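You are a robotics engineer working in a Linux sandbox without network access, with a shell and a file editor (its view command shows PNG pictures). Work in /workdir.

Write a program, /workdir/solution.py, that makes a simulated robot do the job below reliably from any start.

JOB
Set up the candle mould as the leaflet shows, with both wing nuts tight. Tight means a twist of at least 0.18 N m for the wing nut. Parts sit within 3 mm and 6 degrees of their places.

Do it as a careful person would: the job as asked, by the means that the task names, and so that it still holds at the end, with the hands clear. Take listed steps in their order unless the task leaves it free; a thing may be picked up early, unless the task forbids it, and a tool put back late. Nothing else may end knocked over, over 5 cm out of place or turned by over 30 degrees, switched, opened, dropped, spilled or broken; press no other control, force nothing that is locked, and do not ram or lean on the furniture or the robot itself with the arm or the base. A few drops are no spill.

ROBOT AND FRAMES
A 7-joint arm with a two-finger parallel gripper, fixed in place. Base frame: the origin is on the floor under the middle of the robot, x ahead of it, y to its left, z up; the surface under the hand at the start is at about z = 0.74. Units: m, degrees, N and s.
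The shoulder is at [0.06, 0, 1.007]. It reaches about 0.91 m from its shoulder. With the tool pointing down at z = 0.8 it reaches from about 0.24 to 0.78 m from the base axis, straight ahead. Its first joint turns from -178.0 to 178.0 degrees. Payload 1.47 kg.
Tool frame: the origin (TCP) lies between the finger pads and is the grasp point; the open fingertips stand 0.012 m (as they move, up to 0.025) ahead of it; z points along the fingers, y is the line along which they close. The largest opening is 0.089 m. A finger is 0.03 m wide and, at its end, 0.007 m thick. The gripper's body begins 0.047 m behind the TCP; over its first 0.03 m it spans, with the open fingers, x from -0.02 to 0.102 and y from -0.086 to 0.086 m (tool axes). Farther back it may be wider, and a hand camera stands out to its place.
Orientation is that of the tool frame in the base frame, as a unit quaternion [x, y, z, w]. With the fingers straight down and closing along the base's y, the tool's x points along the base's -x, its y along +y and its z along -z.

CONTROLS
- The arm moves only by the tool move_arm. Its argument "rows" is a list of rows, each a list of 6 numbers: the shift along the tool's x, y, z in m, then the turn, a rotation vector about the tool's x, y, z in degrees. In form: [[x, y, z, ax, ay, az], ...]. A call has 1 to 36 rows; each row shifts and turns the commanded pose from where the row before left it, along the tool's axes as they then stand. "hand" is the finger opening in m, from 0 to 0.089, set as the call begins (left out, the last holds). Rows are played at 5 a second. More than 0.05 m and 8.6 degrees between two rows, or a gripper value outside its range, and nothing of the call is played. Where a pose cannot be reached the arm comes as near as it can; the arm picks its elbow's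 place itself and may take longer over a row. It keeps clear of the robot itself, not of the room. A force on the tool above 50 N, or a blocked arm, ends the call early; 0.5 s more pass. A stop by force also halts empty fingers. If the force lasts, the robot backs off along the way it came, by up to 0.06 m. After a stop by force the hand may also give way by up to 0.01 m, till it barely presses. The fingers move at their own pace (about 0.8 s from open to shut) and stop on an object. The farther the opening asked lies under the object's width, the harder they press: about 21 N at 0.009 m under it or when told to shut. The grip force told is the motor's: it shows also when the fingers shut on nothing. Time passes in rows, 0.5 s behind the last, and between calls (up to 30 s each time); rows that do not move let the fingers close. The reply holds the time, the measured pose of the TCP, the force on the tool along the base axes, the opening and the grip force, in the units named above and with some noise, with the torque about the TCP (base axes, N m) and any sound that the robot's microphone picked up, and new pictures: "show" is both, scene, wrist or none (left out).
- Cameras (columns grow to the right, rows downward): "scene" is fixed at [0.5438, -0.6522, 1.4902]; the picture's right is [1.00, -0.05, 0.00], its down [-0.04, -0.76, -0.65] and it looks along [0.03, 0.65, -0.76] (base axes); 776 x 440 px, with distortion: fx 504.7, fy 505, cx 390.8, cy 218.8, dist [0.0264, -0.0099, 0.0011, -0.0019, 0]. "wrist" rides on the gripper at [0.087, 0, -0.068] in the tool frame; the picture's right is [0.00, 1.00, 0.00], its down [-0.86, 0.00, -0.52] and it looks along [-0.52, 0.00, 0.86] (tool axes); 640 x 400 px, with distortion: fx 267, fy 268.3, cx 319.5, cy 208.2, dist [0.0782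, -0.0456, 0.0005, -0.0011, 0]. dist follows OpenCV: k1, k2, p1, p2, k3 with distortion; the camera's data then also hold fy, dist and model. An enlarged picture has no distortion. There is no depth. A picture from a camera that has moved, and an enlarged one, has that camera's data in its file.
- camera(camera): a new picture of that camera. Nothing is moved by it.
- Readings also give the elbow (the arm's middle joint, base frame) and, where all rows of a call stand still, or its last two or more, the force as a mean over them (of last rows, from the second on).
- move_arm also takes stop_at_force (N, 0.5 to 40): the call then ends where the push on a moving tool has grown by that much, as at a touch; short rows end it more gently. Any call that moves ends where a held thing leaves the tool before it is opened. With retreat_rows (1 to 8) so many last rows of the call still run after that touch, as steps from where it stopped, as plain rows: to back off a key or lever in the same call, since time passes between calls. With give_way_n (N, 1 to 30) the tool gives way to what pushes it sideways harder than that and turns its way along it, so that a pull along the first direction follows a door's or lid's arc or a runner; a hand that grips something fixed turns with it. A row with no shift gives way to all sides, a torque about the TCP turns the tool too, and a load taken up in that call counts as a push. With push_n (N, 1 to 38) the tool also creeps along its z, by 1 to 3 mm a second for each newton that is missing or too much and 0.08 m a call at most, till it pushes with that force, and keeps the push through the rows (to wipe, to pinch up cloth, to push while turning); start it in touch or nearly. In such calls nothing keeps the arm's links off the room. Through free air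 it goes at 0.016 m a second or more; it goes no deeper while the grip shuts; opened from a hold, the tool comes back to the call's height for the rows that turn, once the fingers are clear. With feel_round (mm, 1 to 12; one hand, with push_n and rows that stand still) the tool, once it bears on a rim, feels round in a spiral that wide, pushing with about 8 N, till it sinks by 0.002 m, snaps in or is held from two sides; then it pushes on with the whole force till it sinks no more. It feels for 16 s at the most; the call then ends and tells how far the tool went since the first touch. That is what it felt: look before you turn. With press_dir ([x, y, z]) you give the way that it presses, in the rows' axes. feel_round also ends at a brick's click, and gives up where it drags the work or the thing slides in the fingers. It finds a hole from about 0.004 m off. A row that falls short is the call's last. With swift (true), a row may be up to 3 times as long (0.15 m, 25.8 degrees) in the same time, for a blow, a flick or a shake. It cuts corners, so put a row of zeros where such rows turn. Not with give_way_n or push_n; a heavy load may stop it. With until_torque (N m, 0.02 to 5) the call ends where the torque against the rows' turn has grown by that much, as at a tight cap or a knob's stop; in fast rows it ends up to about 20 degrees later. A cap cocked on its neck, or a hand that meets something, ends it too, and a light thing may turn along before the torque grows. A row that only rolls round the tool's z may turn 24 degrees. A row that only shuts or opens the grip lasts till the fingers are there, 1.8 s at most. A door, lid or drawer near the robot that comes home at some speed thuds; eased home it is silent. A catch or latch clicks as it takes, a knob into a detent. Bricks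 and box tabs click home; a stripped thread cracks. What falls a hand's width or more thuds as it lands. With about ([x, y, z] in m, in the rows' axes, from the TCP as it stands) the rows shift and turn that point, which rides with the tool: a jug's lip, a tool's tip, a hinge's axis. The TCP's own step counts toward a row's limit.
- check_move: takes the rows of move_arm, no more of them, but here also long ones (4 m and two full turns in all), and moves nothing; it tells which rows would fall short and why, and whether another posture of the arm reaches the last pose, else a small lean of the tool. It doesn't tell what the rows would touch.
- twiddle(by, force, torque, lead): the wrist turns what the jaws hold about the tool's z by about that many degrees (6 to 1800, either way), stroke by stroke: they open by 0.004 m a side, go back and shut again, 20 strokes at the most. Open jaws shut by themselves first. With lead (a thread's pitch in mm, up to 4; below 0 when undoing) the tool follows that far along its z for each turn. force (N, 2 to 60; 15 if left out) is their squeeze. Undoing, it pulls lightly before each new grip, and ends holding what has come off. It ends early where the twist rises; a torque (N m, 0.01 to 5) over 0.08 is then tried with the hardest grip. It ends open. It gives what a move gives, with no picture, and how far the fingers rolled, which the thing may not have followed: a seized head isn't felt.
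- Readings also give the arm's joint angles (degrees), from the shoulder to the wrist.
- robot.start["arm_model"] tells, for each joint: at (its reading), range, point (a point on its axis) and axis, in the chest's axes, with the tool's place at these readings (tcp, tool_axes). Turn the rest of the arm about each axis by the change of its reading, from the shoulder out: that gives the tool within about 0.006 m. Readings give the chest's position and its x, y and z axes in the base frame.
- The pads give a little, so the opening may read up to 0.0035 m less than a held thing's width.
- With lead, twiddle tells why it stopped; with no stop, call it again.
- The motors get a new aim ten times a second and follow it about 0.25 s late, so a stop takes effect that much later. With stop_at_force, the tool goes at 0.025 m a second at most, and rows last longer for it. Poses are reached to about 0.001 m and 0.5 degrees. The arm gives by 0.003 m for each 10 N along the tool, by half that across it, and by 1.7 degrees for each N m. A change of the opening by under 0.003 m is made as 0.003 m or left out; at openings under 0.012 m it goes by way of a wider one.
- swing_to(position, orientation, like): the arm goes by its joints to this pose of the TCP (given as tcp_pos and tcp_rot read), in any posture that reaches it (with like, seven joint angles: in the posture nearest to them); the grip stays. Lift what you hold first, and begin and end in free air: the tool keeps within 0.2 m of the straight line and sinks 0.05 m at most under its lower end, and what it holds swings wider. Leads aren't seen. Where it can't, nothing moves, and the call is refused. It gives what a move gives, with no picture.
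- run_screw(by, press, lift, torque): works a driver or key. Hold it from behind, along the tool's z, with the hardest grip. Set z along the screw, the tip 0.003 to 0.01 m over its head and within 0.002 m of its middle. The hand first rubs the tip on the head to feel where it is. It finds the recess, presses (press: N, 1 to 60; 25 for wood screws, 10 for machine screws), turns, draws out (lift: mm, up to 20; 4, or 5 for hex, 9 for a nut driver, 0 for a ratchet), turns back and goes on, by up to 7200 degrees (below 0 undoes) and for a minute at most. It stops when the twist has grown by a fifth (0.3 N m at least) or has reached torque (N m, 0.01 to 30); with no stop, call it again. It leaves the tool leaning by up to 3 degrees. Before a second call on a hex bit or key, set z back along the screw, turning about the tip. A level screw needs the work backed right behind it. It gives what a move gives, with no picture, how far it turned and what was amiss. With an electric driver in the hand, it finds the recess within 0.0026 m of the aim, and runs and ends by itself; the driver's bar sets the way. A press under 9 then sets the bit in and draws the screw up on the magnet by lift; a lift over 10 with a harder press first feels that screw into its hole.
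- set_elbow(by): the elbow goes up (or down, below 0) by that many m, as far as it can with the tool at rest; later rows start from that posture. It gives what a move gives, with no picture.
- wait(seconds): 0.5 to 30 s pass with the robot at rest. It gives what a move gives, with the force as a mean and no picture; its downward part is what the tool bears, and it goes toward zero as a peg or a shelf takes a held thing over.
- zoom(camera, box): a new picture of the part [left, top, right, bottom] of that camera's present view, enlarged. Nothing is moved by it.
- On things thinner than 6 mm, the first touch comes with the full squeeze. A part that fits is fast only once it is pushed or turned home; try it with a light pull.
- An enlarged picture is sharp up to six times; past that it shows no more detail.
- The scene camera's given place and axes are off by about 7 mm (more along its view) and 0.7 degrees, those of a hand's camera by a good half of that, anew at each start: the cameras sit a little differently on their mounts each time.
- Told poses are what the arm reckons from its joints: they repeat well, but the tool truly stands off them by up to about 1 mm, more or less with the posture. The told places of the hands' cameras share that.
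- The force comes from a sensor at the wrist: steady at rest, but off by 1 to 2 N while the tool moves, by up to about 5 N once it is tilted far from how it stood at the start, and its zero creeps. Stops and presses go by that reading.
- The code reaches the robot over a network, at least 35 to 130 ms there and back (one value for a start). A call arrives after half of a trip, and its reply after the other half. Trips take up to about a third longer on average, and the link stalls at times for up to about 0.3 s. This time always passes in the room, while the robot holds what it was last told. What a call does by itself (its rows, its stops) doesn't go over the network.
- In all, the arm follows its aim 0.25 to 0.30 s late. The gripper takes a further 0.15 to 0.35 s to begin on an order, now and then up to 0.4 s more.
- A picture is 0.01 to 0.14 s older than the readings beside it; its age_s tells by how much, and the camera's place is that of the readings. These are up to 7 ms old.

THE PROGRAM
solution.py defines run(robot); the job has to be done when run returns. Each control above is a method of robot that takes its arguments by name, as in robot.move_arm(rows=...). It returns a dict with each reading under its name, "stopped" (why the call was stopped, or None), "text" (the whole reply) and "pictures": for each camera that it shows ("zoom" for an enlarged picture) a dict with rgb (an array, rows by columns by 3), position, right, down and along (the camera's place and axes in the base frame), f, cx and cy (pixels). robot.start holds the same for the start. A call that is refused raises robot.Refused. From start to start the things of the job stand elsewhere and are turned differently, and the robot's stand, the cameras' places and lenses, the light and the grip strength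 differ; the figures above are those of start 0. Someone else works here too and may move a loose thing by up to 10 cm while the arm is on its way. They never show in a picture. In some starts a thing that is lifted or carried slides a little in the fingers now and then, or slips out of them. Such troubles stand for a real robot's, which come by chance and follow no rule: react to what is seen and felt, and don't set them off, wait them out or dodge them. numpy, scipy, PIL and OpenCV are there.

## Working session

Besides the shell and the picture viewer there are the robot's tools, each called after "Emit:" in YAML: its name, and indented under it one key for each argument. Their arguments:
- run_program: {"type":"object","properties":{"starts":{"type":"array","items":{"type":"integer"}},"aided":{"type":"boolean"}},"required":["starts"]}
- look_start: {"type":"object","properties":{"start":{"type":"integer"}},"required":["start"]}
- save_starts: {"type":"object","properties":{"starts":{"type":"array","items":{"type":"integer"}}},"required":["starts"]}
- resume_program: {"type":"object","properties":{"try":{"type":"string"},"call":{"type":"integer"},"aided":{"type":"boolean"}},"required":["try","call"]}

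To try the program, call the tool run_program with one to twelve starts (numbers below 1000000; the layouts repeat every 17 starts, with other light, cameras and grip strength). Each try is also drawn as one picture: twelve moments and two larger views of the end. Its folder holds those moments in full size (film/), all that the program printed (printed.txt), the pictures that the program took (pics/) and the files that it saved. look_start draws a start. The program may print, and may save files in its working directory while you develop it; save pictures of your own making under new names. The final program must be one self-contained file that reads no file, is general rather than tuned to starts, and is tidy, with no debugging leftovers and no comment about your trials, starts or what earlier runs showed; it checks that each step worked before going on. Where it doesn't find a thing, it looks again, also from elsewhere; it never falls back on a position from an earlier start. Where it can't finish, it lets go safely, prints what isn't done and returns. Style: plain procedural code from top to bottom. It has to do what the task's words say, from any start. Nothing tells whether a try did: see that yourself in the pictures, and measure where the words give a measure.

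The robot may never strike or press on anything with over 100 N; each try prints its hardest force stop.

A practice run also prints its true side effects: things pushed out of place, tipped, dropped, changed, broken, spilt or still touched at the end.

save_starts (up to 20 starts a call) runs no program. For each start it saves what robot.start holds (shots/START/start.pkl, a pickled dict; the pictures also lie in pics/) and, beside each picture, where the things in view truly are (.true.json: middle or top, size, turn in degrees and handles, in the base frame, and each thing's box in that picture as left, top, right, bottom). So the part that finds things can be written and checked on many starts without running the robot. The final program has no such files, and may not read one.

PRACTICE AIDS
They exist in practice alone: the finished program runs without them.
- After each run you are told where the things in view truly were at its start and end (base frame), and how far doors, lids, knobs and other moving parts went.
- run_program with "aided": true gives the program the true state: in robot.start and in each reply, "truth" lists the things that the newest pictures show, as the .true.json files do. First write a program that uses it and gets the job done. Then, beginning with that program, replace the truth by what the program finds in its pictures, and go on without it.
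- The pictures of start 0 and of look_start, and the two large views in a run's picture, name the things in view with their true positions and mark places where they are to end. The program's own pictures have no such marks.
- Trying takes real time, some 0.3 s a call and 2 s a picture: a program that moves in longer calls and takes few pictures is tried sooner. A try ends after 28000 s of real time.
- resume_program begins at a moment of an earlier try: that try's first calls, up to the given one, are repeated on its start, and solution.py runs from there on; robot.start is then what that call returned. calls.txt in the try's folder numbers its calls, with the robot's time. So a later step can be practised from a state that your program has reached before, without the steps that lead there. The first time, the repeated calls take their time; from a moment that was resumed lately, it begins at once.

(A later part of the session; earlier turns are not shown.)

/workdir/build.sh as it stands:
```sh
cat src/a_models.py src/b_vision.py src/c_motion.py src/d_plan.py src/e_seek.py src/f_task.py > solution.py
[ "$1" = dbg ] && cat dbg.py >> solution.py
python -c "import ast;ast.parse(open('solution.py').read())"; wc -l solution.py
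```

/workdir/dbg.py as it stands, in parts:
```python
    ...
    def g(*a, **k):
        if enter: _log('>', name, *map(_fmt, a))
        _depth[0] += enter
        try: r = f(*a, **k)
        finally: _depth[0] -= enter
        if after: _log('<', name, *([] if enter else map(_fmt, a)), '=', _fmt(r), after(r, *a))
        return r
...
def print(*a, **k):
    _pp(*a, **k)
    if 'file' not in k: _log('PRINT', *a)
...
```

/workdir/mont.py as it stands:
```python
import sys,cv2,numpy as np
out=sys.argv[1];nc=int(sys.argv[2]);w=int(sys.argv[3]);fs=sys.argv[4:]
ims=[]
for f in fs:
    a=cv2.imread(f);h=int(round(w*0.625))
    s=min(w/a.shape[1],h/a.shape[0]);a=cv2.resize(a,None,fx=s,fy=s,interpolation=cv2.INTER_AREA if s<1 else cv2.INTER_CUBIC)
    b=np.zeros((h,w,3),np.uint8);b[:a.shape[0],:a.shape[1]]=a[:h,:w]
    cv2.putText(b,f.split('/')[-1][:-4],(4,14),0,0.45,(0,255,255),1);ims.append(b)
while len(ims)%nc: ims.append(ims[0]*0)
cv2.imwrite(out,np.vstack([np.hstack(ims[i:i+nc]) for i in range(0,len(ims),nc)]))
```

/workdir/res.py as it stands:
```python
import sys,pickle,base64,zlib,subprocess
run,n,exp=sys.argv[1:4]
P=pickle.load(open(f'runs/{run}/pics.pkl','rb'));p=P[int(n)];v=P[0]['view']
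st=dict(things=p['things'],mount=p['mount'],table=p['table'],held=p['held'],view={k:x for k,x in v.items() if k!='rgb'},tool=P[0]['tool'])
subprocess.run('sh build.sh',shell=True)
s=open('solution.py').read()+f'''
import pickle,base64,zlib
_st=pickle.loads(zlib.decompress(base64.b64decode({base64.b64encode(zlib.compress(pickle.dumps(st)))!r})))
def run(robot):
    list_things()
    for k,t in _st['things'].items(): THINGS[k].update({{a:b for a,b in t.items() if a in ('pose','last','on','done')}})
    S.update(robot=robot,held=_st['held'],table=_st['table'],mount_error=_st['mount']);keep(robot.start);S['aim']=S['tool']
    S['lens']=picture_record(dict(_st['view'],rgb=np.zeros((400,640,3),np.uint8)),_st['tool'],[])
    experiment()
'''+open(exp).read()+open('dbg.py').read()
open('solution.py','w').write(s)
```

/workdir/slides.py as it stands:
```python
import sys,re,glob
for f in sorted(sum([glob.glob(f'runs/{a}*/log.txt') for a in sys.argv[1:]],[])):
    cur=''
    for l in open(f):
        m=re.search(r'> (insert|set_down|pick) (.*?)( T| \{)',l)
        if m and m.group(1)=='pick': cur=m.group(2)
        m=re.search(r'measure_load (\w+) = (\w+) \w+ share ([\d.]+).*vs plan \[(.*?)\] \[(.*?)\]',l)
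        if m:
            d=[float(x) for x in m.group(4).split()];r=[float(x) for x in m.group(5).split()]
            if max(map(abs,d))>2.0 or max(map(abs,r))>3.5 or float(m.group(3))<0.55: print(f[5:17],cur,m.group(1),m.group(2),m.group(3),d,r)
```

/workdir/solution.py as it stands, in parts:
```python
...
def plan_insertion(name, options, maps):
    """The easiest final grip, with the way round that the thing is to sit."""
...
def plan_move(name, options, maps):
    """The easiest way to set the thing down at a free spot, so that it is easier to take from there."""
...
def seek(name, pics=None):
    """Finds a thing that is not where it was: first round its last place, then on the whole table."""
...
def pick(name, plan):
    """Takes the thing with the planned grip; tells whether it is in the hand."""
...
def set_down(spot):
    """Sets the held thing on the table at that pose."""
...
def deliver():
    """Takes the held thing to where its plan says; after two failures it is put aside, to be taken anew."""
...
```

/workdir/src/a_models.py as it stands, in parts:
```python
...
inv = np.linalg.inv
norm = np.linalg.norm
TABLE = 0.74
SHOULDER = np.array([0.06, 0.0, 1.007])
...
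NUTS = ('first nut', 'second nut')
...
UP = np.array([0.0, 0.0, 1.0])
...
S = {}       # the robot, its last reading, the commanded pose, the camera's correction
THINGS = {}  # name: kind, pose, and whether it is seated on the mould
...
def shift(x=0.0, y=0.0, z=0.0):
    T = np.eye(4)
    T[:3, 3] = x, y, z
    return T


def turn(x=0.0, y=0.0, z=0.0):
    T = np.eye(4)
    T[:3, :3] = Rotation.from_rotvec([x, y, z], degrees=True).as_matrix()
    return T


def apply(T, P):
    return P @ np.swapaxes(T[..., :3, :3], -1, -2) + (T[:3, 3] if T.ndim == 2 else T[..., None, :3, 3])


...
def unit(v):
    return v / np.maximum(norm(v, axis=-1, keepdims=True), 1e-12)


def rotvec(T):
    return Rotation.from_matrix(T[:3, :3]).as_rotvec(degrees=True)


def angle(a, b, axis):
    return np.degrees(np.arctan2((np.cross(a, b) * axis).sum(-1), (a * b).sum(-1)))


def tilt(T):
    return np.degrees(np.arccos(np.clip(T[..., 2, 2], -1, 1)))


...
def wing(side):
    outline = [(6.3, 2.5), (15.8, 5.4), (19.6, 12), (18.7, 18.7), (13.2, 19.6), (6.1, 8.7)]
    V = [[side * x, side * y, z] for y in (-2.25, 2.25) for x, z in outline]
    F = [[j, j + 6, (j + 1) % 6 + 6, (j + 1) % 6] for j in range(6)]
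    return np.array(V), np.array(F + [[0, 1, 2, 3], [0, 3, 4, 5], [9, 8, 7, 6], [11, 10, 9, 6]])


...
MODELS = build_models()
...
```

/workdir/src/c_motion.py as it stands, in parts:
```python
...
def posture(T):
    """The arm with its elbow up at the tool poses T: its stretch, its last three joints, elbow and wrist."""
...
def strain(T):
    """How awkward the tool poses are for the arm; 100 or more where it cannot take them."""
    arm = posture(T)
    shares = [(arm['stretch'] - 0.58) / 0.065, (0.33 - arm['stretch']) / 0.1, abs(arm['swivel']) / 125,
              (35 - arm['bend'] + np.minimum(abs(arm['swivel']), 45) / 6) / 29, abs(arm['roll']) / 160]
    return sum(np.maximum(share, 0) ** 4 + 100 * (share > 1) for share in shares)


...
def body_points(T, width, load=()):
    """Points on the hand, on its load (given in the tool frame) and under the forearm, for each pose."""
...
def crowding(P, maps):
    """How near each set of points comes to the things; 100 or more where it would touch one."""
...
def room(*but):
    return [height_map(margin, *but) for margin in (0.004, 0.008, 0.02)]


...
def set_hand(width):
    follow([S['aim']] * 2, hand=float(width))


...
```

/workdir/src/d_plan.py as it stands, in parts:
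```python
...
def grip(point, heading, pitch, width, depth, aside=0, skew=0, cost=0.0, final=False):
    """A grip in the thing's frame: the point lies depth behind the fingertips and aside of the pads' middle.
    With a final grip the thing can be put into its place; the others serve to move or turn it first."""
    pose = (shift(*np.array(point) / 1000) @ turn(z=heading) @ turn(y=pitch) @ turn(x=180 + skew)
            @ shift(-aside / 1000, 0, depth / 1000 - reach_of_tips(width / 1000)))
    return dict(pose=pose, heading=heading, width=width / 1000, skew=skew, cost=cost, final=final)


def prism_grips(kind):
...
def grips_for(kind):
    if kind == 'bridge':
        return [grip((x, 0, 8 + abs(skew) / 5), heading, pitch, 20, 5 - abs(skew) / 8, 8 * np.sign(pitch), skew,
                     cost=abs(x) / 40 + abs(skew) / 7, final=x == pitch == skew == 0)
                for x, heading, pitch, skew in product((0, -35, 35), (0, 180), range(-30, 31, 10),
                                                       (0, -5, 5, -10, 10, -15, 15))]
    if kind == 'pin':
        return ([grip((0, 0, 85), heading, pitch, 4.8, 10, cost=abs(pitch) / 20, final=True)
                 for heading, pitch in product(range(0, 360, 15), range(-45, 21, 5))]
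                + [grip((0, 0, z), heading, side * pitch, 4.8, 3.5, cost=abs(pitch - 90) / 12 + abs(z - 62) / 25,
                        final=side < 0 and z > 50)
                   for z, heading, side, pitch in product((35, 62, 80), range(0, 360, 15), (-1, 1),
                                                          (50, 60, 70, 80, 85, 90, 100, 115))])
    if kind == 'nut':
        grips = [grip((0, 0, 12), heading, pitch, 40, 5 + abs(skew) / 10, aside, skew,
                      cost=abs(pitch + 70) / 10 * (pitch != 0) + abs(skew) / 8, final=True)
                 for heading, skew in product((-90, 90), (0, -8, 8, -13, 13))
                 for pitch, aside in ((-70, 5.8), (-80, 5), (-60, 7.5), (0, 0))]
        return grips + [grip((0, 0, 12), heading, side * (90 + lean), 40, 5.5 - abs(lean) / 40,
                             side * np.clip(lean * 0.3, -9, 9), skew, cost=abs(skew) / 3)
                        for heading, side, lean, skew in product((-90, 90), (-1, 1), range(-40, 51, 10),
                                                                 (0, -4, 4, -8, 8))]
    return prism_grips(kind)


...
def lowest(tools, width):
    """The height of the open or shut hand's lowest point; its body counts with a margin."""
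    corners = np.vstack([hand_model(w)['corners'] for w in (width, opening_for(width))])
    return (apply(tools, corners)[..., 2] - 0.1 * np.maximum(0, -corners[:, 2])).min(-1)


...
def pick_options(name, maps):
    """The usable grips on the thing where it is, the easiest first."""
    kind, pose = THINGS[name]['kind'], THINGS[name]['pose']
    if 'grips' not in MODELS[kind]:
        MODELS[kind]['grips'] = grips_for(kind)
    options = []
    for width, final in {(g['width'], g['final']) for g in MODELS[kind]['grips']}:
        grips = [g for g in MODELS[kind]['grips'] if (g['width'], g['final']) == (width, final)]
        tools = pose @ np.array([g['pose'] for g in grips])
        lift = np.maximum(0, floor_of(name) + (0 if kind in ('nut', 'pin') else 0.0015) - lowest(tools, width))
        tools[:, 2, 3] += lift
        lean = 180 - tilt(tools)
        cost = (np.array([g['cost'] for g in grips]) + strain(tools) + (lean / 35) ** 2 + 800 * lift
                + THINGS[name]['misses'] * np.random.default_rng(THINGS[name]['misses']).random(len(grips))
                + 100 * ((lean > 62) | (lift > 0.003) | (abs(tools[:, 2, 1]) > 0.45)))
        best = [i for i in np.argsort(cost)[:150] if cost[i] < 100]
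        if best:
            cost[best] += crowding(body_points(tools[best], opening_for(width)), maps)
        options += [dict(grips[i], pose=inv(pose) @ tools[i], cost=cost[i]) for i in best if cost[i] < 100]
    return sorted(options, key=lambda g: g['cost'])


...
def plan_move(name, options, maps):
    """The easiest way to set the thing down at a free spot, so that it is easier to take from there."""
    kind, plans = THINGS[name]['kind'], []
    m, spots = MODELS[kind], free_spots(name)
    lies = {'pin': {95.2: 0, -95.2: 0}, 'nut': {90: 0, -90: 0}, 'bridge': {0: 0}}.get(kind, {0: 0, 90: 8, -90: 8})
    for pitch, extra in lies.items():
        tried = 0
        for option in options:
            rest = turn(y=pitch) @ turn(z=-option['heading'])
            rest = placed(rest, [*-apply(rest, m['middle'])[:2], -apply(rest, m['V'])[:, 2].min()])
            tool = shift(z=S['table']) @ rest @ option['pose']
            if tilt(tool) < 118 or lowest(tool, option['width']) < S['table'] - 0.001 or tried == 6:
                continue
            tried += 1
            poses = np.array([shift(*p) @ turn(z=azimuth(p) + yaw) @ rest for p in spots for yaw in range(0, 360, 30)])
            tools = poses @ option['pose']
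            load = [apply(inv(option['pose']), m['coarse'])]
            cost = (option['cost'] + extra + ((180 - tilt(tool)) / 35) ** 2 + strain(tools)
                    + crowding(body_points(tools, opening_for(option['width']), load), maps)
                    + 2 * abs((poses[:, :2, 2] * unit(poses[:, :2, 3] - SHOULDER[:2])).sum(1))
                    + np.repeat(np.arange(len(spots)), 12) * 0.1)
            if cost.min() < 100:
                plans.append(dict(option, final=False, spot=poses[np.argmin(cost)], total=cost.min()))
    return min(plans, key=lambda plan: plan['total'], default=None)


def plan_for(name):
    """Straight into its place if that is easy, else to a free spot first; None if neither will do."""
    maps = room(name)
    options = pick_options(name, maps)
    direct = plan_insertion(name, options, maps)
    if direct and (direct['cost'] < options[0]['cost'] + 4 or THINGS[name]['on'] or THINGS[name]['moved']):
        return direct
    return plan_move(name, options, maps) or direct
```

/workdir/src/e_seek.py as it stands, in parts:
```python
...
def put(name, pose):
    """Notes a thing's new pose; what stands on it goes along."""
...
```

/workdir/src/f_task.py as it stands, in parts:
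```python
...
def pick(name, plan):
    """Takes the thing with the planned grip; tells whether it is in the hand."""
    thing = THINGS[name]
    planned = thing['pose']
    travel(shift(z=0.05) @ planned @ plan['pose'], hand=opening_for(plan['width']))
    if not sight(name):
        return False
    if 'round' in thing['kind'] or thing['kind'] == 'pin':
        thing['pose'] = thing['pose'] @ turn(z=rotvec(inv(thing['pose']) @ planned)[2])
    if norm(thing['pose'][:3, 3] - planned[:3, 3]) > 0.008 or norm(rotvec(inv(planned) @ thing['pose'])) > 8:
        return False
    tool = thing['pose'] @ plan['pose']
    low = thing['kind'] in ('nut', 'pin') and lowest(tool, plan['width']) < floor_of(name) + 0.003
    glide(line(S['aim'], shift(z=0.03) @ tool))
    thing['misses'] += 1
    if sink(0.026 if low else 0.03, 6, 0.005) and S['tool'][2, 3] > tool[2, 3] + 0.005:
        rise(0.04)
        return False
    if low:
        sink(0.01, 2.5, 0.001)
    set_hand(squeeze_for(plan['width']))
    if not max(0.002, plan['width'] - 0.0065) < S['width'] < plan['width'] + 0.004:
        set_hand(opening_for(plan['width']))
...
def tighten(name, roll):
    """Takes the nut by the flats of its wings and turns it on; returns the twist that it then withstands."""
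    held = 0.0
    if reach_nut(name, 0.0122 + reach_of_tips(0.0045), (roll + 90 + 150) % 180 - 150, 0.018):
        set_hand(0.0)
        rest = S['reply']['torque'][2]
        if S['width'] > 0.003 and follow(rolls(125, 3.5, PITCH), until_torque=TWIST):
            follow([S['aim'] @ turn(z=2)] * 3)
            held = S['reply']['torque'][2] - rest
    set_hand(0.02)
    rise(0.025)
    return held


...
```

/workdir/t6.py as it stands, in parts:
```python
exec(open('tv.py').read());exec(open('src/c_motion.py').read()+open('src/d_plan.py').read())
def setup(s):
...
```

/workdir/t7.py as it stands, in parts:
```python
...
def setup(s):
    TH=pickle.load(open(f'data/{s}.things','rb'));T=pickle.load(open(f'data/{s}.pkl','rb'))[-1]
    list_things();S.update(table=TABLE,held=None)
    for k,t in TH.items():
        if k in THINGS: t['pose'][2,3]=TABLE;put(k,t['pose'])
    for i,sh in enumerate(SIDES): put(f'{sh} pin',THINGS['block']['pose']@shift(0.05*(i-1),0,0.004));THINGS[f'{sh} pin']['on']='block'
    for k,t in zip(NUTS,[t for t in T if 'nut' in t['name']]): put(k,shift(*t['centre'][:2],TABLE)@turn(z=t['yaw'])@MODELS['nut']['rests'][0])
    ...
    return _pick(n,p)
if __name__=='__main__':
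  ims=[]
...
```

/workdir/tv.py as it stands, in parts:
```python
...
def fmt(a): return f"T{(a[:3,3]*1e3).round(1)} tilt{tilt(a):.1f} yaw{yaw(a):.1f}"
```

```bash
cd /workdir && python - <<'E'
s=open('src/d_plan.py').read()
old=s[s.index("    if kind == 'nut':\n        grips = [grip((0, 0, 12)"):s.index("    return prism_grips(kind)")]
new='''    if kind == 'nut':
        grips = [grip((0, 0, 12), heading, side * pitch, 40, 5, -side * aside, cost=cost + 2 * (side > 0), final=True)
                 for heading, side in product((-90, 90), (-1, 1))
                 for pitch, aside, cost in ((0, 0, 0), (20, 0, 1), (60, 8, 1), (70, 6, 0), (80, 9, 0.5), (87, 7, 1))]
        return grips + [grip((0, 0, 12), heading, side * (90 + lean), 40, 5.5 - abs(lean) / 40,
                             side * np.clip(lean * 0.6, -9, 9), skew, cost=abs(skew) / 3)
                        for heading, side, lean, skew in product((-90, 90), (-1, 1), range(-40, 51, 10),
                                                                 (0, -4, 4, -8, 8))]
'''
s=s.replace(old,new)
s=s.replace('''    """The usable grips on the thing where it is, the easiest first."""
    kind, pose = THINGS[name]['kind'], THINGS[name]['pose']
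''','''    """The usable grips on the thing where it is, the easiest first.
    A nut that has rolled onto one wing is taken with level fingers, which must reach down to that wing."""
    kind, pose = THINGS[name]['kind'], THINGS[name]['pose']
    rolled = np.degrees(np.arctan(pose[2, 0] / pose[2, 1])) if kind == 'nut' and abs(pose[2, 1]) > 0.8 else 0
    level = shift(z=-abs(rolled) / 8000) @ pose @ turn(z=-0.96 * rolled)
''')
s=s.replace("tools = pose @ np.array([g['pose'] for g in grips])","tools = level @ np.array([g['pose'] for g in grips])")
s=s.replace("""(lean / 35) ** 2 + 800 * lift
""","""(lean / 35) ** 2
                + (800 + 250 * abs(rolled)) * lift
""")
s=s.replace("""    if direct and (direct['cost'] < options[0]['cost'] + 4 or THINGS[name]['on'] or THINGS[name]['moved']):""",
"""    patience = 20 if THINGS[name]['on'] or THINGS[name]['moved'] else 8 if name in NUTS else 4
    if direct and direct['cost'] < options[0]['cost'] + patience:""")
open('src/d_plan.py','w').write(s)
s=open('src/f_task.py').read()
old=s[s.index("    if 'round' in thing['kind'] or thing['kind'] == 'pin':"):s.index("    low = thing['kind'] in")]
new='''    if 'round' in thing['kind'] or thing['kind'] == 'pin':
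        thing['pose'] = thing['pose'] @ turn(z=rotvec(inv(thing['pose']) @ planned)[2])
    was, now = (apply(pose, MODELS[thing['kind']]['middle']) for pose in (planned, thing['pose']))
    spin = rotvec(thing['pose'] @ inv(planned))
    if norm(now - was) > 0.008 or norm(spin * [2, 2, 1]) > 8:
        return False
    tool = shift(*now) @ turn(z=spin[2]) @ shift(*-was) @ planned @ plan['pose']
'''
s=s.replace(old,new)
s=s.replace("""        set_hand(0.0)
        rest = S['reply']['torque'][2]
""","""        rest = S['reply']['torque'][2]
        set_hand(0.0)
""")
open('src/f_task.py','w').write(s)
E
grep -n "patience" -B3 -A4 src/d_plan.py
(timeout 550 python t7.py 102 103 104 105 106 107 108 109 110 > o1.txt 2>&1 &) ; timeout 550 python t7.py 111 112 113 114 115 116 117 118 > o2.txt 2>&1; sleep 20; cat o1.txt o2.txt
```

```text
156-    maps = room(name)
157-    options = pick_options(name, maps)
158-    direct = plan_insertion(name, options, maps)
159:    patience = 20 if THINGS[name]['on'] or THINGS[name]['moved'] else 8 if name in NUTS else 4
160:    if direct and direct['cost'] < options[0]['cost'] + patience:
161-        return direct
162-    return plan_move(name, options, maps) or direct
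0 20 909 strained: set() robe 1.6/2.9 MOVE | brge 2.0/2.1 MOVE
1 19 927 strained: set() brge 1.0/1.0 MOVE | seut 4.3/4.5 MOVE
2 21 1008 strained: set() sibe 0.8/1.5 MOVE | robe 2.7/4.9 MOVE | seut 4.4/5.2 MOVE
3 19 910 strained: set() roal 2.9/4.2 MOVE | brge 6.5/6.9 MOVE
4 17 847 strained: set() sial 2.2/3.3 MOVE
5 18 911 strained: set() brge 2.3/2.6 MOVE | seut 5.7/7.1
6 16 816 strained: set() sial 6.1/7.1 MOVE
7 18 888 strained: set() roal 3.3/4.5 MOVE | robe 2.0/3.8 MOVE
8 12 865 strained: {'first nut'} brge 1.6/1.7 MOVE | seut 4.0/6.0 MOVE
9 20 935 strained: set() robe 1.8/3.2 MOVE | seut 4.4/4.8 MOVE
10 20 939 strained: {None} sibe 7.4/10.1 MOVE | seut 1.4/1.6 MOVE
11 19 832 strained: set() sibe 1.7/3.0 MOVE | seut 4.0/5.8
12 16 829 strained: set() brge 3.1/3.1 MOVE
13 17 828 strained: set() sqbe 2.4/4.8 MOVE
14 17 808 strained: {'second nut'} brge 1.2/5.9
15 18 782 strained: set() 
16 20 868 strained: set() robe 0.9/1.9 MOVE | fiut 6.3/7.1 MOVE
```

```bash
cd /workdir && cat > t9.py <<'E'
exec(open('t7.py').read().split("if __name__")[0])
for s,name in ((103,'second nut'),(104,'second nut'),(110,'second nut'),(112,'second nut'),(118,'first nut')):
    setup(s)
    for n,t in THINGS.items():
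        if t['onto'] and n not in NUTS: put(n,THINGS[t['onto']]['pose']@t['at']);t['on']=t['onto']
    maps=room(name);o=pick_options(name,maps);P=THINGS[name]['pose']
    print(s,fmt(P),'wings rel',round(angle(unit((P[:3,3]-SHOULDER)*[1,1,0]),P[:3,2],UP)),'base y',THINGS['base']['pose'][1,3].round(3))
    for g in [g for g in o if g['final']]:
        T=P@g['pose'];a=posture(T)
        seats=np.array([THINGS[name]['at']@turn(z=y) for y in range(0,360,15)]);tools=THINGS['base']['pose']@seats@g['pose']
        st=strain(tools);cr=crowding(body_points(tools,0.05),maps);i=np.argmin(st+cr)
        print('  cost',round(g['cost'],1),'lean',round(180-tilt(T)),'cam wing' if g['pose'][2,0]>0 else 'cam hub','best',st[i].round(1),cr[i].round(1),'n ok strain',(st<100).sum(),'n ok crowd',(cr<100).sum(), {k:round(float(v),2) for k,v in posture(tools[i]).items() if k in('stretch','swivel','bend','roll')})
E
python t9.py
```

```text
103 T[ 624.8 -491.3  748. ] tilt90.0 yaw148.0 wings rel 99 base y -0.0
104 T[ 560.9 -130.5  748. ] tilt90.0 yaw-150.0 wings rel 135 base y 0.051
110 T[569.9   1.9 748. ] tilt90.0 yaw-115.0 wings rel 155 base y 0.2
112 T[468.9  43.5 748. ] tilt90.0 yaw111.0 wings rel 15 base y 0.05
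118 T[ 553.8 -129.6  748. ] tilt90.0 yaw-151.0 wings rel 134 base y 0.049
```

```bash
cd /workdir && cat > t10.py <<'E'
exec(open('t7.py').read().split("if __name__")[0])
for s,name in ((103,'second nut'),(104,'second nut'),(110,'second nut'),(112,'second nut'),(118,'first nut')):
    setup(s)
    for n,t in THINGS.items():
        if t['onto'] and n not in NUTS: put(n,THINGS[t['onto']]['pose']@t['at']);t['on']=t['onto']
    maps=room(name);P=THINGS[name]['pose'];print(s,fmt(P))
    for g in grips_for('nut'):
        T=P@g['pose']
        if g['final'] and 180-tilt(T)<40:
            print('  lean',round(180-tilt(T)),'cam wing' if g['pose'][2,0]>0 else 'cam hub ','low',round((lowest(T,0.04)-TABLE)*1e3,1),'strain',strain(T).round(1),'crowd',crowding(body_points(T[None],0.0505),maps).round(1),{k:round(float(v),2) for k,v in posture(T).items() if k in('stretch','swivel','bend','roll')})
E
python t10.py
```

```text
103 T[ 624.8 -491.3  748. ] tilt90.0 yaw148.0
  lean 30 cam wing low 0.2 strain 102.9 crowd [0.] {'stretch': 0.66, 'swivel': -30.73, 'bend': 78.04, 'roll': -81.86}
  lean 20 cam wing low 0.2 strain 102.9 crowd [0.] {'stretch': 0.66, 'swivel': -20.55, 'bend': 76.88, 'roll': -87.29}
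  lean 10 cam wing low 2.0 strain 103.3 crowd [0.] {'stretch': 0.67, 'swivel': -10.23, 'bend': 76.82, 'roll': -93.23}
  lean 3 cam wing low 2.6 strain 103.8 crowd [0.] {'stretch': 0.67, 'swivel': -3.05, 'bend': 77.43, 'roll': -97.0}
  lean 30 cam hub  low 0.2 strain 103.0 crowd [0.] {'stretch': 0.66, 'swivel': -30.73, 'bend': 78.04, 'roll': 98.14}
  lean 20 cam hub  low 0.2 strain 102.9 crowd [0.] {'stretch': 0.66, 'swivel': -20.55, 'bend': 76.88, 'roll': 92.71}
  lean 10 cam hub  low 2.0 strain 103.2 crowd [0.] {'stretch': 0.67, 'swivel': -10.23, 'bend': 76.82, 'roll': 86.77}
  lean 3 cam hub  low 2.6 strain 103.7 crowd [0.] {'stretch': 0.67, 'swivel': -3.05, 'bend': 77.43, 'roll': 83.0}
104 T[ 560.9 -130.5  748. ] tilt90.0 yaw-150.0
  lean 30 cam wing low 0.2 strain 0.3 crowd [337.9] {'stretch': 0.39, 'swivel': -70.07, 'bend': 23.99, 'roll': -65.89}
  lean 20 cam wing low 0.2 strain 0.4 crowd [341.3] {'stretch': 0.39, 'swivel': -44.03, 'bend': 21.44, 'roll': -91.84}
  lean 10 cam wing low 2.0 strain 0.3 crowd [312.7] {'stretch': 0.41, 'swivel': -16.89, 'bend': 26.01, 'roll': -117.96}
  lean 3 cam wing low 2.6 strain 0.4 crowd [288.6] {'stretch': 0.43, 'swivel': -4.06, 'bend': 32.36, 'roll': -130.19}
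  lean 30 cam hub  low 0.2 strain 0.5 crowd [337.9] {'stretch': 0.39, 'swivel': -70.07, 'bend': 23.99, 'roll': 114.11}
  lean 20 cam hub  low 0.2 strain 0.4 crowd [341.3] {'stretch': 0.39, 'swivel': -44.03, 'bend': 21.44, 'roll': 88.16}
  lean 10 cam hub  low 2.0 strain 0.1 crowd [312.7] {'stretch': 0.41, 'swivel': -16.89, 'bend': 26.01, 'roll': 62.04}
  lean 3 cam hub  low 2.6 strain 0.0 crowd [288.6] {'stretch': 0.43, 'swivel': -4.06, 'bend': 32.36, 'roll': 49.81}
110 T[569.9   1.9 748. ] tilt90.0 yaw-115.0
  lean 30 cam wing low 0.2 strain 101.7 crowd [1.1] {'stretch': 0.38, 'swivel': -91.77, 'bend': 11.21, 'roll': -68.05}
  lean 20 cam wing low 0.2 strain 101.7 crowd [103.4] {'stretch': 0.37, 'swivel': -46.77, 'bend': 10.76, 'roll': -111.57}
  lean 10 cam wing low 2.0 strain 0.7 crowd [224.5] {'stretch': 0.39, 'swivel': -12.26, 'bend': 20.95, 'roll': -142.93}
  lean 3 cam wing low 2.6 strain 0.8 crowd [235.9] {'stretch': 0.42, 'swivel': -2.58, 'bend': 30.47, 'roll': -152.01}
  lean 30 cam hub  low 0.2 strain 101.9 crowd [1.1] {'stretch': 0.38, 'swivel': -91.77, 'bend': 11.21, 'roll': 111.95}
  lean 20 cam hub  low 0.2 strain 101.5 crowd [103.4] {'stretch': 0.37, 'swivel': -46.77, 'bend': 10.76, 'roll': 68.43}
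  lean 10 cam hub  low 2.0 strain 0.1 crowd [224.5] {'stretch': 0.39, 'swivel': -12.26, 'bend': 20.95, 'roll': 37.07}
  lean 3 cam hub  low 2.6 strain 0.0 crowd [235.9] {'stretch': 0.42, 'swivel': -2.58, 'bend': 30.47, 'roll': 27.99}
112 T[468.9  43.5 748. ] tilt90.0 yaw111.0
  lean 30 cam wing low 0.2 strain 0.0 crowd [357.3] {'stretch': 0.48, 'swivel': -6.07, 'bend': 70.24, 'roll': -7.92}
  lean 20 cam wing low 0.2 strain 0.0 crowd [312.3] {'stretch': 0.43, 'swivel': -5.1, 'bend': 56.49, 'roll': -8.96}
  lean 10 cam wing low 2.0 strain 0.0 crowd [231.3] {'stretch': 0.38, 'swivel': -3.53, 'bend': 42.16, 'roll': -10.96}
  lean 3 cam wing low 2.6 strain 0.0 crowd [194.7] {'stretch': 0.35, 'swivel': -1.42, 'bend': 31.96, 'roll': -13.27}
  lean 30 cam hub  low 0.2 strain 101.3 crowd [202.5] {'stretch': 0.48, 'swivel': -6.07, 'bend': 70.24, 'roll': 172.08}
  lean 20 cam hub  low 0.2 strain 101.3 crowd [1.] {'stretch': 0.43, 'swivel': -5.1, 'bend': 56.49, 'roll': 171.04}
  lean 10 cam hub  low 2.0 strain 101.2 crowd [0.] {'stretch': 0.38, 'swivel': -3.53, 'bend': 42.16, 'roll': 169.04}
  lean 3 cam hub  low 2.6 strain 101.2 crowd [0.] {'stretch': 0.35, 'swivel': -1.42, 'bend': 31.96, 'roll': 166.73}
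118 T[ 553.8 -129.6  748. ] tilt90.0 yaw-151.0
  lean 30 cam wing low 0.2 strain 0.3 crowd [299.3] {'stretch': 0.39, 'swivel': -70.18, 'bend': 24.41, 'roll': -64.63}
  lean 20 cam wing low 0.2 strain 0.4 crowd [310.8] {'stretch': 0.39, 'swivel': -44.71, 'bend': 21.51, 'roll': -90.18}
  lean 10 cam wing low 2.0 strain 0.3 crowd [290.9] {'stretch': 0.4, 'swivel': -17.39, 'bend': 25.63, 'roll': -116.55}
  lean 3 cam wing low 2.6 strain 0.4 crowd [272.6] {'stretch': 0.42, 'swivel': -4.19, 'bend': 31.76, 'roll': -129.15}
  lean 30 cam hub  low 0.2 strain 0.5 crowd [299.3] {'stretch': 0.39, 'swivel': -70.18, 'bend': 24.41, 'roll': 115.37}
  lean 20 cam hub  low 0.2 strain 0.4 crowd [310.8] {'stretch': 0.39, 'swivel': -44.71, 'bend': 21.51, 'roll': 89.82}
  lean 10 cam hub  low 2.0 strain 0.1 crowd [290.9] {'stretch': 0.4, 'swivel': -17.39, 'bend': 25.63, 'roll': 63.45}
  lean 3 cam hub  low 2.6 strain 0.0 crowd [272.6] {'stretch': 0.42, 'swivel': -4.19, 'bend': 31.76, 'roll': 50.85}
```

```bash
cd /workdir && cat > exp3.py <<'E'

def roll_of(n):
    p=THINGS[n]['pose'];return round(float(np.degrees(np.arctan(p[2,0]/p[2,1]))),1)
def experiment():
    n='second nut';THINGS['first nut'].update(done=True,on='base')
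    maps=room(n);plan=plan_move(n,pick_options(n,maps),maps)
    if pick(n,plan): set_down(plan['spot'])
    for lean,wing in ((3,1),(10,1),(3,1),(10,0),(3,0),(10,1),(20,1),(3,1),(10,1),(0,0)):
        last=lean==0
        for k in range(3):
            maps=room(n);THINGS[n]['misses']=0
            o=[g for g in pick_options(n,maps) if g['final'] and (g['pose'][2,0]>0)==bool(wing) and (last or abs(90-np.degrees(np.arccos(-g['pose'][2,2]))-lean)<2)]
            if not o: print(lean,wing,'no option');break
            plan=plan_insertion(n,o,maps) if last else plan_move(n,o[:1],maps)
            if plan is None: print('no plan');break
            r=roll_of(n);m=THINGS[n]['misses']
            try:
                if pick(n,plan):
                    print(lean,wing,'roll',r,'cost',round(plan['cost'],1),'OK',S['width'])
                    if last: deliver();return
                    spot=plan['spot']
                    set_down(spot);break
                elif THINGS[n]['misses']>m: print(lean,wing,'roll',r,'cost',round(plan['cost'],1),'MISS');break
            except RuntimeError as e:
                print(e)
                if not S['held']: seek(n)
E
python res.py 023_start127 66 exp3.py && python -c "import ast;ast.parse(open('solution.py').read())"
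```

```text
1514 solution.py
```

Emit:
resume_program:
  try: "023_start127"
  call: 229
  aided: true

```text
start 127: the program ran to its end; ended at 480 s after 31 calls; force stops 0; side effects: none; picture: runs/024_start127/film.png
truly, at the start (base frame, m): round seal middle [0.688, -0.065, 0.752], turned -103.0 degrees; round mould tube middle [0.443, 0.6, 0.78], turned 23.0 degrees; wick pin middle [0.494, 0.508, 0.797], turned 117.0 degrees; square seal middle [0.775, -0.002, 0.752], turned 87.0 degrees; square mould tube middle [0.664, 0.499, 0.78], turned -123.0 degrees; wick pin middle [0.516, 0.464, 0.797], turned 117.0 degrees; six-sided seal middle [0.589, -0.189, 0.752], turned 170.0 degrees; six-sided mould tube middle [0.404, 0.251, 0.78], turned 124.0 degrees; wick pin middle [0.539, 0.419, 0.797], turned 117.0 degrees; wick bridge middle [0.761, 0.248, 0.747], turned 123.0 degrees; wing nut middle [0.497, 0.092, 0.748], turned -58.0 degrees; wing nut middle [0.561, 0.006, 0.748], turned -115.0 degrees; mould base middle [0.605, 0.2, 0.81], turned -90.0 degrees
truly, at the end (base frame, m): round seal middle [0.605, 0.269, 0.767], turned 25.0 degrees; round mould tube middle [0.606, 0.269, 0.811], turned 18.0 degrees; square seal middle [0.605, 0.201, 0.768], turned -180.0 degrees; square mould tube middle [0.606, 0.201, 0.811], turned 90.0 degrees; six-sided seal middle [0.605, 0.132, 0.767], turned -90.0 degrees; six-sided mould tube middle [0.605, 0.133, 0.811], turned 150.0 degrees; wick bridge middle [0.605, 0.201, 0.858], turned -90.0 degrees; wing nut middle [0.605, 0.319, 0.881], turned 30.0 degrees; wing nut middle [0.605, 0.081, 0.881], turned 163.0 degrees; mould base middle [0.605, 0.2, 0.81], turned -90.0 degrees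; leaflet middle [0.957, 0.183, 0.873], turned -89.0 degrees; pin block middle [0.516, 0.464, 0.748], turned -63.0 degrees
no plan
no plan
no plan
no plan
no plan
no plan
no plan
no plan
no plan
0 0 roll -16.4 cost 3.1 OK 0.0391
calls 31 pics 8 cpu 3 time 479.9 [] [0, 0]
```

```bash
cd /workdir && python - <<'E'
s=open('src/d_plan.py').read()
s=s.replace("dict(pose=pose, heading=heading, width","dict(pose=pose, width")
s=s.replace("rest = turn(y=pitch) @ turn(z=-option['heading'])","rest = turn(y=pitch) @ turn(z=angle(option['pose'][:3, 1] * [1, 1, 0], np.array([0, -1, 0]), UP))")
open('src/d_plan.py','w').write(s)
E
grep -n "heading'" src/*.py; tail -32 runs/024_start127/log.txt | cut -c1-220; python res.py 023_start127 66 exp3.py; python mont.py m.png 3 520 runs/024_start127/v/00[2-7].jpg
```

```text
  15  450.7  PRINT no plan
  15  450.7  PRINT no plan
  15  450.7  PRINT no plan
  15  450.7  PRINT no plan
  15  450.7  PRINT no plan
  15  450.7  PRINT no plan
  15  450.7  PRINT no plan
  15  450.7  PRINT no plan
  15  450.7  > pick second nut {'heading': 90.0, 'width': 0.04, 'skew': 0.0, 'cost': 3.148, 'final': 1.0, 'total': 4.557}
  16  457.6    < travel T[507.4 -98.2 815.5] tilt176.3 yaw-102.0 = None z815.6 err[-1.   0.4  0.1] F[0.2, -0.2, -0.2] w0.0503 g0.0 J[2, 11, -14, 131, -1, 37, 92]
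  17  457.6    refresh second nut pic4 share 0.81 d[-0.6 -0.7 -0.1] r[ 0.  -1.5 -0.8] T[ 505.7 -105.1  748.3] tilt90.3 yaw167.3
  17  457.6    refresh second nut pic4 share 0.81 d[ 0.  0. -0.] r[ 0.  0. -0.] T[ 505.7 -105.1  748.3] tilt90.3 yaw167.3
  19  460.8    < sink 0.0260 6 0.0050 = False z769.2 err[-0.4  0.7 -0.2] F[0.2, -0.1, 0.2] w0.0503 g0.1 J[2, 18, -13, 131, 0, 30, 91]
  20  463.0    < sink 0.0100 2.5000 0.0010 = True z764.2 err[0.4 0.6 0. ] F[0.4, -0.1, 0.2] w0.0503 g0.1 J[2, 18, -13, 131, 0, 29, 91]
  21  464.4    < set_hand 0.0280 = None z765.6 err[0.3 0.7 1.4] F[-1.0, 0.2, 3.0] w0.0391 g27.6 J[2, 18, -13, 131, 0, 29, 91]
  22  466.5  < pick = True 
  22  466.5  PRINT 0 0 roll -16.4 cost 3.1 OK 0.0391
  22  466.5  > insert second nut T[119.   0. 131.] tilt0.0 yaw-105.0
  23  470.9    < travel T[605.4  63.9 917.8] tilt93.3 yaw-85.5 = None z918.2 err[0.1 0.3 0.4] F[-0.3, -0.2, -1.4] w0.0391 g27.8 J[-30, 44, 14, 92, 64, 96, 43]
  24  470.9    < measure_load pic5 = True pic5 share 0.70 d[ 0.  0. -0.] r[ 0.  -0.2  0.4] T[604.8  81.6 911. ] tilt1.4 yaw166.0 held [ 6.1  0.  17.8] vs plan [1.  0.  0.3] [ 0.8 -0.6 -1.1]
  24  470.9    refresh base pic5 share 0.47 d[ 0.1  0.1 -0. ] r[-0.  0.  0.] T[604.4 200.4 740. ] tilt0.1 yaw-90.0
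  24  470.9    < centre_on_stud second nut [pic5] = None pic5 share 0.54 d[ 0.  0. -0.] r[ 0. -0. -0.] T[604.5  81.5 739.9] tilt0.1 yaw-90.0
  26  472.3    < measure_load pic6 = True pic6 share 0.66 d[ 0. -0. -0.] r[ 0.  -0.   0.1] T[605.3  81.6 899.3] tilt0.5 yaw165.0 held [ 5.7 -0.2 17.6] vs plan [ 0.6 -0.2  0.2] [ 0.5 -0.7 -1.3]
  26  472.3    refresh base pic6 share 0.59 d[ 0.1 -0.4  0. ] r[0. 0. 0.] T[604.6 200.1 740. ] tilt0.1 yaw-90.0
  26  472.3    < centre_on_stud second nut [pic5 pic6] = None pic6 share 0.62 d[-0. -0. -0.] r[0. 0. 0.] T[604.7  81.1 739.9] tilt0.1 yaw-90.0
  28  477.0    < sink 0.0130 4 0.0015 = True z877.9 err[-0.  -0.1  0. ] F[0.0, 0.0, -0.9] w0.0391 g28.0 J[-29, 49, 13, 91, 64, 93, 41]
  29  478.4    < set_hand 0.0505 = None z877.9 err[-0.  -0.1  0. ] F[-0.4, 0.0, -1.1] w0.0503 g0.1 J[-29, 49, 13, 91, 64, 93, 41]
  31  479.9  refresh base pic7 share 0.14 d[ 0.  0. -0.] r[-0.  0.  0.] T[604.6 200.1 740. ] tilt0.1 yaw-89.9
  31  479.9  refresh second nut pic7 share 0.71 d[ 0.2 -0.7 -0.8] r[-0.8  0.  -2.4] T[605.1  80.2 870.4] tilt0.7 yaw162.6
  31  479.9  refresh second nut pic7 share 0.73 d[-0.  -0.4 -0.2] r[ 0.1  0.  -0.6] T[605.1  79.9 870.2] tilt0.7 yaw162.1
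  31  479.9  < look_over second nut = True [0.0011 -0.0007 0.7395]
  31  479.9  PRINT calls 31 pics 8 cpu 3 time 479.9 [] [0, 0]
1514 solution.py
```

View /workdir/m.png

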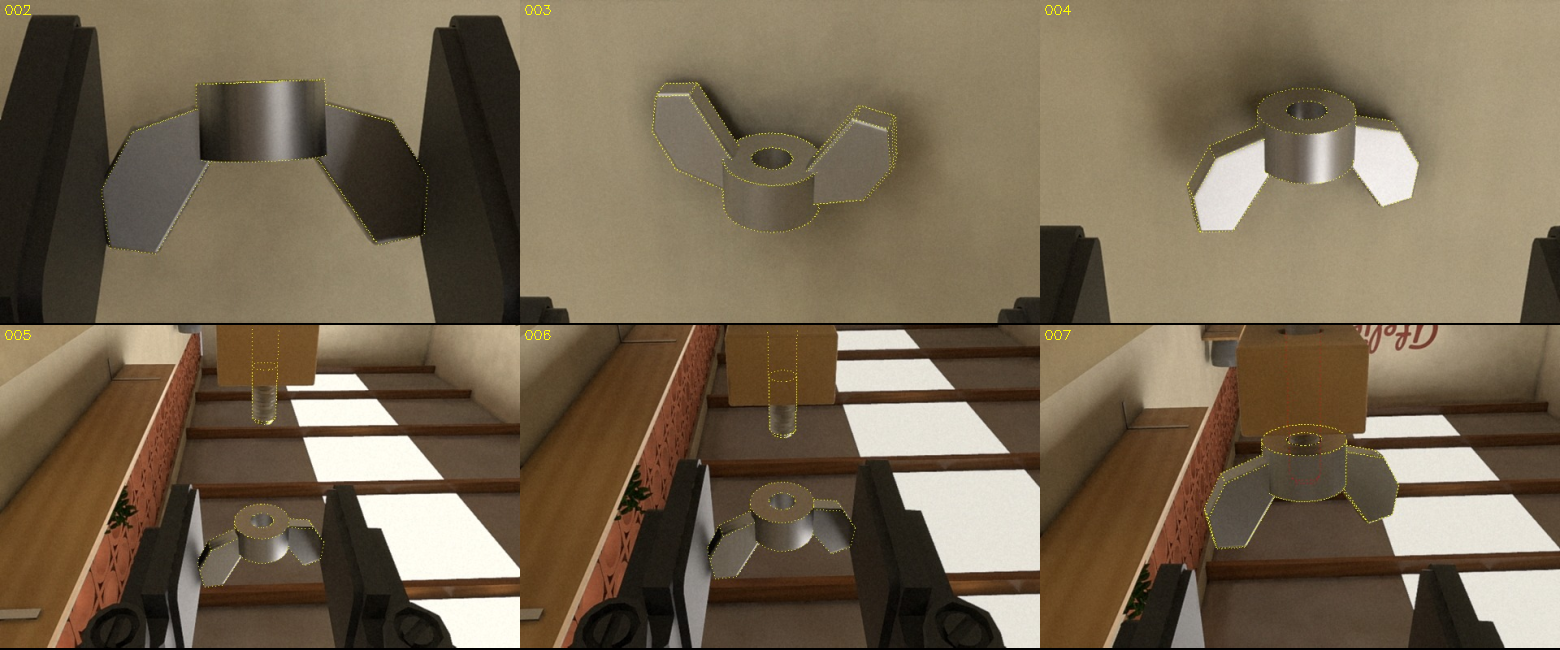

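Emit:
resume_program:
  try: "023_start127"
  call: 229
  aided: true

```text
start 127: the program ran to its end; ended at 564 s after 58 calls; force stops 0; side effects: none; picture: runs/025_start127/film.png
truly, at the start (base frame, m): round seal middle [0.688, -0.065, 0.752], turned -103.0 degrees; round mould tube middle [0.443, 0.6, 0.78], turned 23.0 degrees; wick pin middle [0.494, 0.508, 0.797], turned 117.0 degrees; square seal middle [0.775, -0.002, 0.752], turned 87.0 degrees; square mould tube middle [0.664, 0.499, 0.78], turned -123.0 degrees; wick pin middle [0.516, 0.464, 0.797], turned 117.0 degrees; six-sided seal middle [0.589, -0.189, 0.752], turned 170.0 degrees; six-sided mould tube middle [0.404, 0.251, 0.78], turned 124.0 degrees; wick pin middle [0.539, 0.419, 0.797], turned 117.0 degrees; wick bridge middle [0.761, 0.248, 0.747], turned 123.0 degrees; wing nut middle [0.497, 0.092, 0.748], turned -58.0 degrees; wing nut middle [0.561, 0.006, 0.748], turned -115.0 degrees; mould base middle [0.605, 0.2, 0.81], turned -90.0 degrees
truly, at the end (base frame, m): round seal middle [0.605, 0.269, 0.767], turned 25.0 degrees; round mould tube middle [0.606, 0.269, 0.811], turned 18.0 degrees; wick pin middle [0.605, 0.132, 0.821], turned 120.0 degrees; square seal middle [0.605, 0.201, 0.768], turned -180.0 degrees; square mould tube middle [0.606, 0.201, 0.811], turned 90.0 degrees; wick pin middle [0.606, 0.201, 0.821], turned 45.0 degrees; six-sided seal middle [0.605, 0.132, 0.767], turned -90.0 degrees; six-sided mould tube middle [0.605, 0.133, 0.811], turned 150.0 degrees; wick bridge middle [0.605, 0.201, 0.858], turned -90.0 degrees; wing nut middle [0.605, 0.319, 0.881], turned 30.0 degrees; wing nut middle [0.605, 0.081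, 0.881], turned 150.0 degrees; mould base middle [0.605, 0.2, 0.81], turned -90.0 degrees; leaflet middle [0.957, 0.183, 0.873], turned -89.0 degrees; pin block middle [0.516, 0.464, 0.748], turned -63.0 degrees
3 1 roll 17.1 cost 1.4 OK 0.0391
the second nut slipped out of the fingers
3 1 no option
10 1 no option
3 1 no option
10 0 no option
3 0 no option
10 1 no option
20 1 no option
3 1 no option
10 1 no option
0 0 roll 4.3 cost 0.0 OK 0.0401
calls 58 pics 16 cpu 47 time 563.4 [] [0, 0]
```

```bash
cd /workdir && grep -v "PRINT.*option" runs/025_start127/log.txt | sed -n '14,52p' | cut -c1-220; python slides.py 023 2>&1 | tail -30
```

```text
  12  447.2  > pick second nut {'width': 0.04, 'skew': 0.0, 'cost': 1.086, 'final': 0.0, 'total': 1.216}
  13  447.2    elbow {'by': 0.07046301829496658} [-59.4, 23.2, 32.1, 123.0, 34.5, 53.8, -131.4] [0.164, -0.1199, 1.259]
  14  454.8    < travel T[510.3 -92.7 817.5] tilt177.0 yaw-102.0 = None z817.7 err[-0.5 -0.   0.2] F[0.2, -0.2, -0.2] w0.0503 g0.1 J[-15, 11, 3, 130, 3, 38, 86]
  15  454.8    refresh second nut pic3 share 0.81 d[-3.1  0.4 -0. ] r[ -2.8 -15.6   3.8] T[508.5 -86.4 748.4] tilt89.9 yaw-8.1
  15  454.8    refresh second nut pic3 share 0.84 d[ 0.1 -0.   0. ] r[ 0.1 -2.6 -1.3] T[508.6 -86.4 748.4] tilt90.4 yaw-9.6
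  15  454.8  < pick = False 
  15  454.8  > pick second nut {'width': 0.04, 'skew': 0.0, 'cost': 1.432, 'final': 0.0, 'total': 1.561}
  16  456.5    < travel T[507.4 -92.5 815.5] tilt176.5 yaw-99.4 = None z815.3 err[-0.1  0.1 -0.2] F[0.2, -0.1, -0.2] w0.0503 g0.0 J[-16, 11, 3, 131, 4, 37, 83]
  17  456.5    refresh second nut pic4 share 0.84 d[-0.   0.1 -0.1] r[ 0.  -0.2 -0.1] T[508.6 -86.3 748.3] tilt90.5 yaw-9.7
  17  456.5    refresh second nut pic4 share 0.84 d[ 0.   0.1 -0.1] r[ 0. -0.  0.] T[508.6 -86.3 748.2] tilt90.5 yaw-9.7
  19  459.6    < sink 0.0260 6 0.0050 = False z769.6 err[-0.6  0.2  0.2] F[0.1, -0.2, -0.1] w0.0503 g0.0 J[-15, 17, 3, 132, 4, 30, 82]
  20  461.9    < sink 0.0100 2.5000 0.0010 = True z764.2 err[-0.2 -0.3  0. ] F[0.3, -0.3, 0.3] w0.0503 g0.0 J[-15, 18, 3, 132, 4, 29, 82]
  21  463.3    < set_hand 0.0280 = None z765.4 err[-0.4 -0.7  1.2] F[-0.8, 0.0, 3.0] w0.0391 g25.7 J[-15, 18, 3, 131, 4, 29, 82]
  22  465.4  < pick = True 
  22  465.4  PRINT 3 1 roll 17.1 cost 1.4 OK 0.0391
  22  465.4  > set_down T[ 507.9 -105.2  748.4] tilt90.0 yaw168.0
  23  465.4    !! stopped in row 11: the held thing left the tool; the commanded pose is now the measured one ['stopped in row 11: the held thing left the tool; the commanded pose is now the measured one']
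  23  468.4  PRINT the second nut slipped out of the fingers
  23  468.4  > seek second nut
  24  470.8    < travel T[489.9 -92.1 973.8] tilt170.0 yaw-12.1 = None z974.3 err[-0.2  0.1  0.5] F[0.2, -0.2, -0.2] w0.0286 g0.1 J[-23, -13, 10, 132, 3, 50, -2]
  26  475.6    < travel T[ 458.9 -227.1  922.3] tilt135.0 yaw67.9 = None z922.7 err[0.  0.2 0.3] F[-0.1, -0.2, -0.6] w0.0286 g0.1 J[-37, 15, -11, 111, 42, 81, -135]
  28  483.5    < travel T[516.9  43.9 922.3] tilt135.0 yaw-92.1 = None z922.4 err[-0.1  0.4  0. ] F[-0.3, -0.1, 0.3] w0.0286 g0.1 J[21, 14, 3, 112, -40, 80, 133]
  29  483.5    < hints [pic5 pic6 pic7] second nut arr = [[523.5 -79.6 750.2] [537.8 -60.7 740.4] [573.8  41.3 740.4]] 
  30  518.3    < travel T[483.4 -72.7 860.1] tilt170.0 yaw-9.7 = None z860.6 err[-0.7 -0.2  0.5] F[0.2, -0.5, 0.1] w0.0286 g0.0 J[2, -4, -12, 144, -1, 29, 1]
  32  522.9    < travel T[ 491.2 -169.5  817.1] tilt135.0 yaw70.3 = None z817.7 err[0.3 0.1 0.5] F[0.2, -0.3, -0.5] w0.0286 g0.2 J[-24, 24, -16, 117, 52, 70, -143]
  33  522.9    < inspect second nut [523.5 -79.6 750.2] = True pic9 share 0.72 d[-0.2  0.4 -0.5] r[ 1.4  1.  -0.8] T[523.6 -79.7 739.9] tilt1.7 yaw38.5 -> T[523.6 -79.7 739.9] tilt1.7 yaw38.5 TRUE [605. 319. 881.] [523. 
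  33  522.9  > pick second nut {'width': 0.04, 'skew': 0.0, 'cost': 0.006, 'final': 1.0, 'total': 0.017}
  34  530.2    < travel T[524.1 -80.4 820.8] tilt178.3 yaw-51.5 = None z820.8 err[-0.4  0.1  0. ] F[0.3, -0.2, 0.0] w0.0503 g0.1 J[21, 15, -32, 125, 14, 42, 31]
  35  530.2    refresh second nut pic10 share 0.80 d[-0.3  0.2 -0.1] r[-0.5 -0.5 -1.2] T[523.3 -79.5 739.8] tilt1.0 yaw37.3
  35  530.2    refresh second nut pic10 share 0.77 d[-0.   0.1 -0.1] r[0.1 0.  0. ] T[523.3 -79.4 739.7] tilt1.1 yaw37.3
  37  533.5    < sink 0.0300 6 0.0050 = False z770.5 err[ 0.   0.  -0.1] F[0.3, -0.3, 0.1] w0.0503 g0.0 J[18, 22, -28, 126, 20, 35, 27]
  38  535.2    < set_hand 0.0280 = None z770.9 err[0.2 0.  0.3] F[0.4, -0.3, 0.5] w0.0401 g28.1 J[18, 22, -28, 126, 20, 35, 27]
  39  537.2  < pick = True 
  39  537.2  PRINT 0 0 roll 4.3 cost 0.0 OK 0.0401
  39  537.2  > insert second nut T[119.   0. 131.] tilt0.0 yaw-120.0
  40  542.0    < travel T[604.8  81.5 942.1] tilt179.4 yaw60.1 = None z942.6 err[ 0.6 -0.1  0.4] F[0.5, -0.3, -0.5] w0.0401 g27.7 J[19, 17, -12, 99, 3, 64, -54]
  41  542.0    < measure_load pic11 = True pic11 share 0.82 d[-0.  0. -0.] r[0. 0. 0.] T[605.1  81.  911.5] tilt1.5 yaw150.6 held [-0.2 -0.1 31.1] vs plan [-0.2 -0.1  0.2] [ 0.2  2.  -0.5]
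  41  542.0    refresh base pic11 share 0.47 d[ 0.5  0.  -0. ] r[0.  0.  0.1] T[604.8 200.4 740. ] tilt0.1 yaw-89.9
  41  542.0    < centre_on_stud second nut [pic11] = None pic11 share 0.58 d[0.1 0.1 0. ] r[ 0. -0. -0.] T[605.1  81.5 739.9] tilt0.1 yaw-89.9
023_start126 six-sided seal pic23 True 0.69 [-0.7, 0.3, 2.3] [-0.3, 3.2, 0.0]
023_start126 six-sided seal pic24 True 0.68 [-0.3, 0.1, 2.4] [-0.4, 3.4, 0.0]
023_start127 six-sided seal pic26 True 0.67 [-0.6, 0.0, 3.1] [0.2, 1.5, 0.3]
023_start127 six-sided seal pic27 True 0.63 [-0.7, 0.2, 2.6] [0.1, 1.3, 0.1]
023_start127 bridge pic58 True 0.83 [-0.5, -0.3, 2.9] [3.5, 0.2, -0.2]
023_start128 six-sided tube pic47 True 0.74 [-0.3, -0.1, 3.2] [0.3, 2.3, 0.4]
023_start128 six-sided tube pic48 True 0.72 [0.1, 0.2, 3.2] [0.3, 2.4, -0.4]
023_start128 first nut pic68 True 0.75 [-0.5, 0.2, 1.2] [-0.4, 5.2, 0.7]
023_start128 first nut pic69 True 0.74 [-0.9, 0.2, 1.0] [-0.2, 4.9, 0.7]
023_start129 six-sided seal pic28 True 0.67 [-1.4, -0.5, 2.8] [0.3, -0.7, 0.0]
023_start129 six-sided seal pic29 True 0.73 [-1.4, 0.2, 2.3] [0.1, -0.8, -0.0]
023_start129 square tube pic47 True 0.87 [-0.8, 0.2, 6.5] [0.1, 0.2, 0.1]
023_start129 square tube pic48 True 0.89 [-0.7, 0.2, 6.3] [0.0, 0.3, -0.0]
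023_start129 round tube pic51 True 0.87 [-0.8, 0.0, 6.1] [-0.2, 1.2, 0.6]
023_start129 round tube pic52 True 0.86 [-0.8, -0.3, 6.1] [-0.4, 1.3, 1.8]
```

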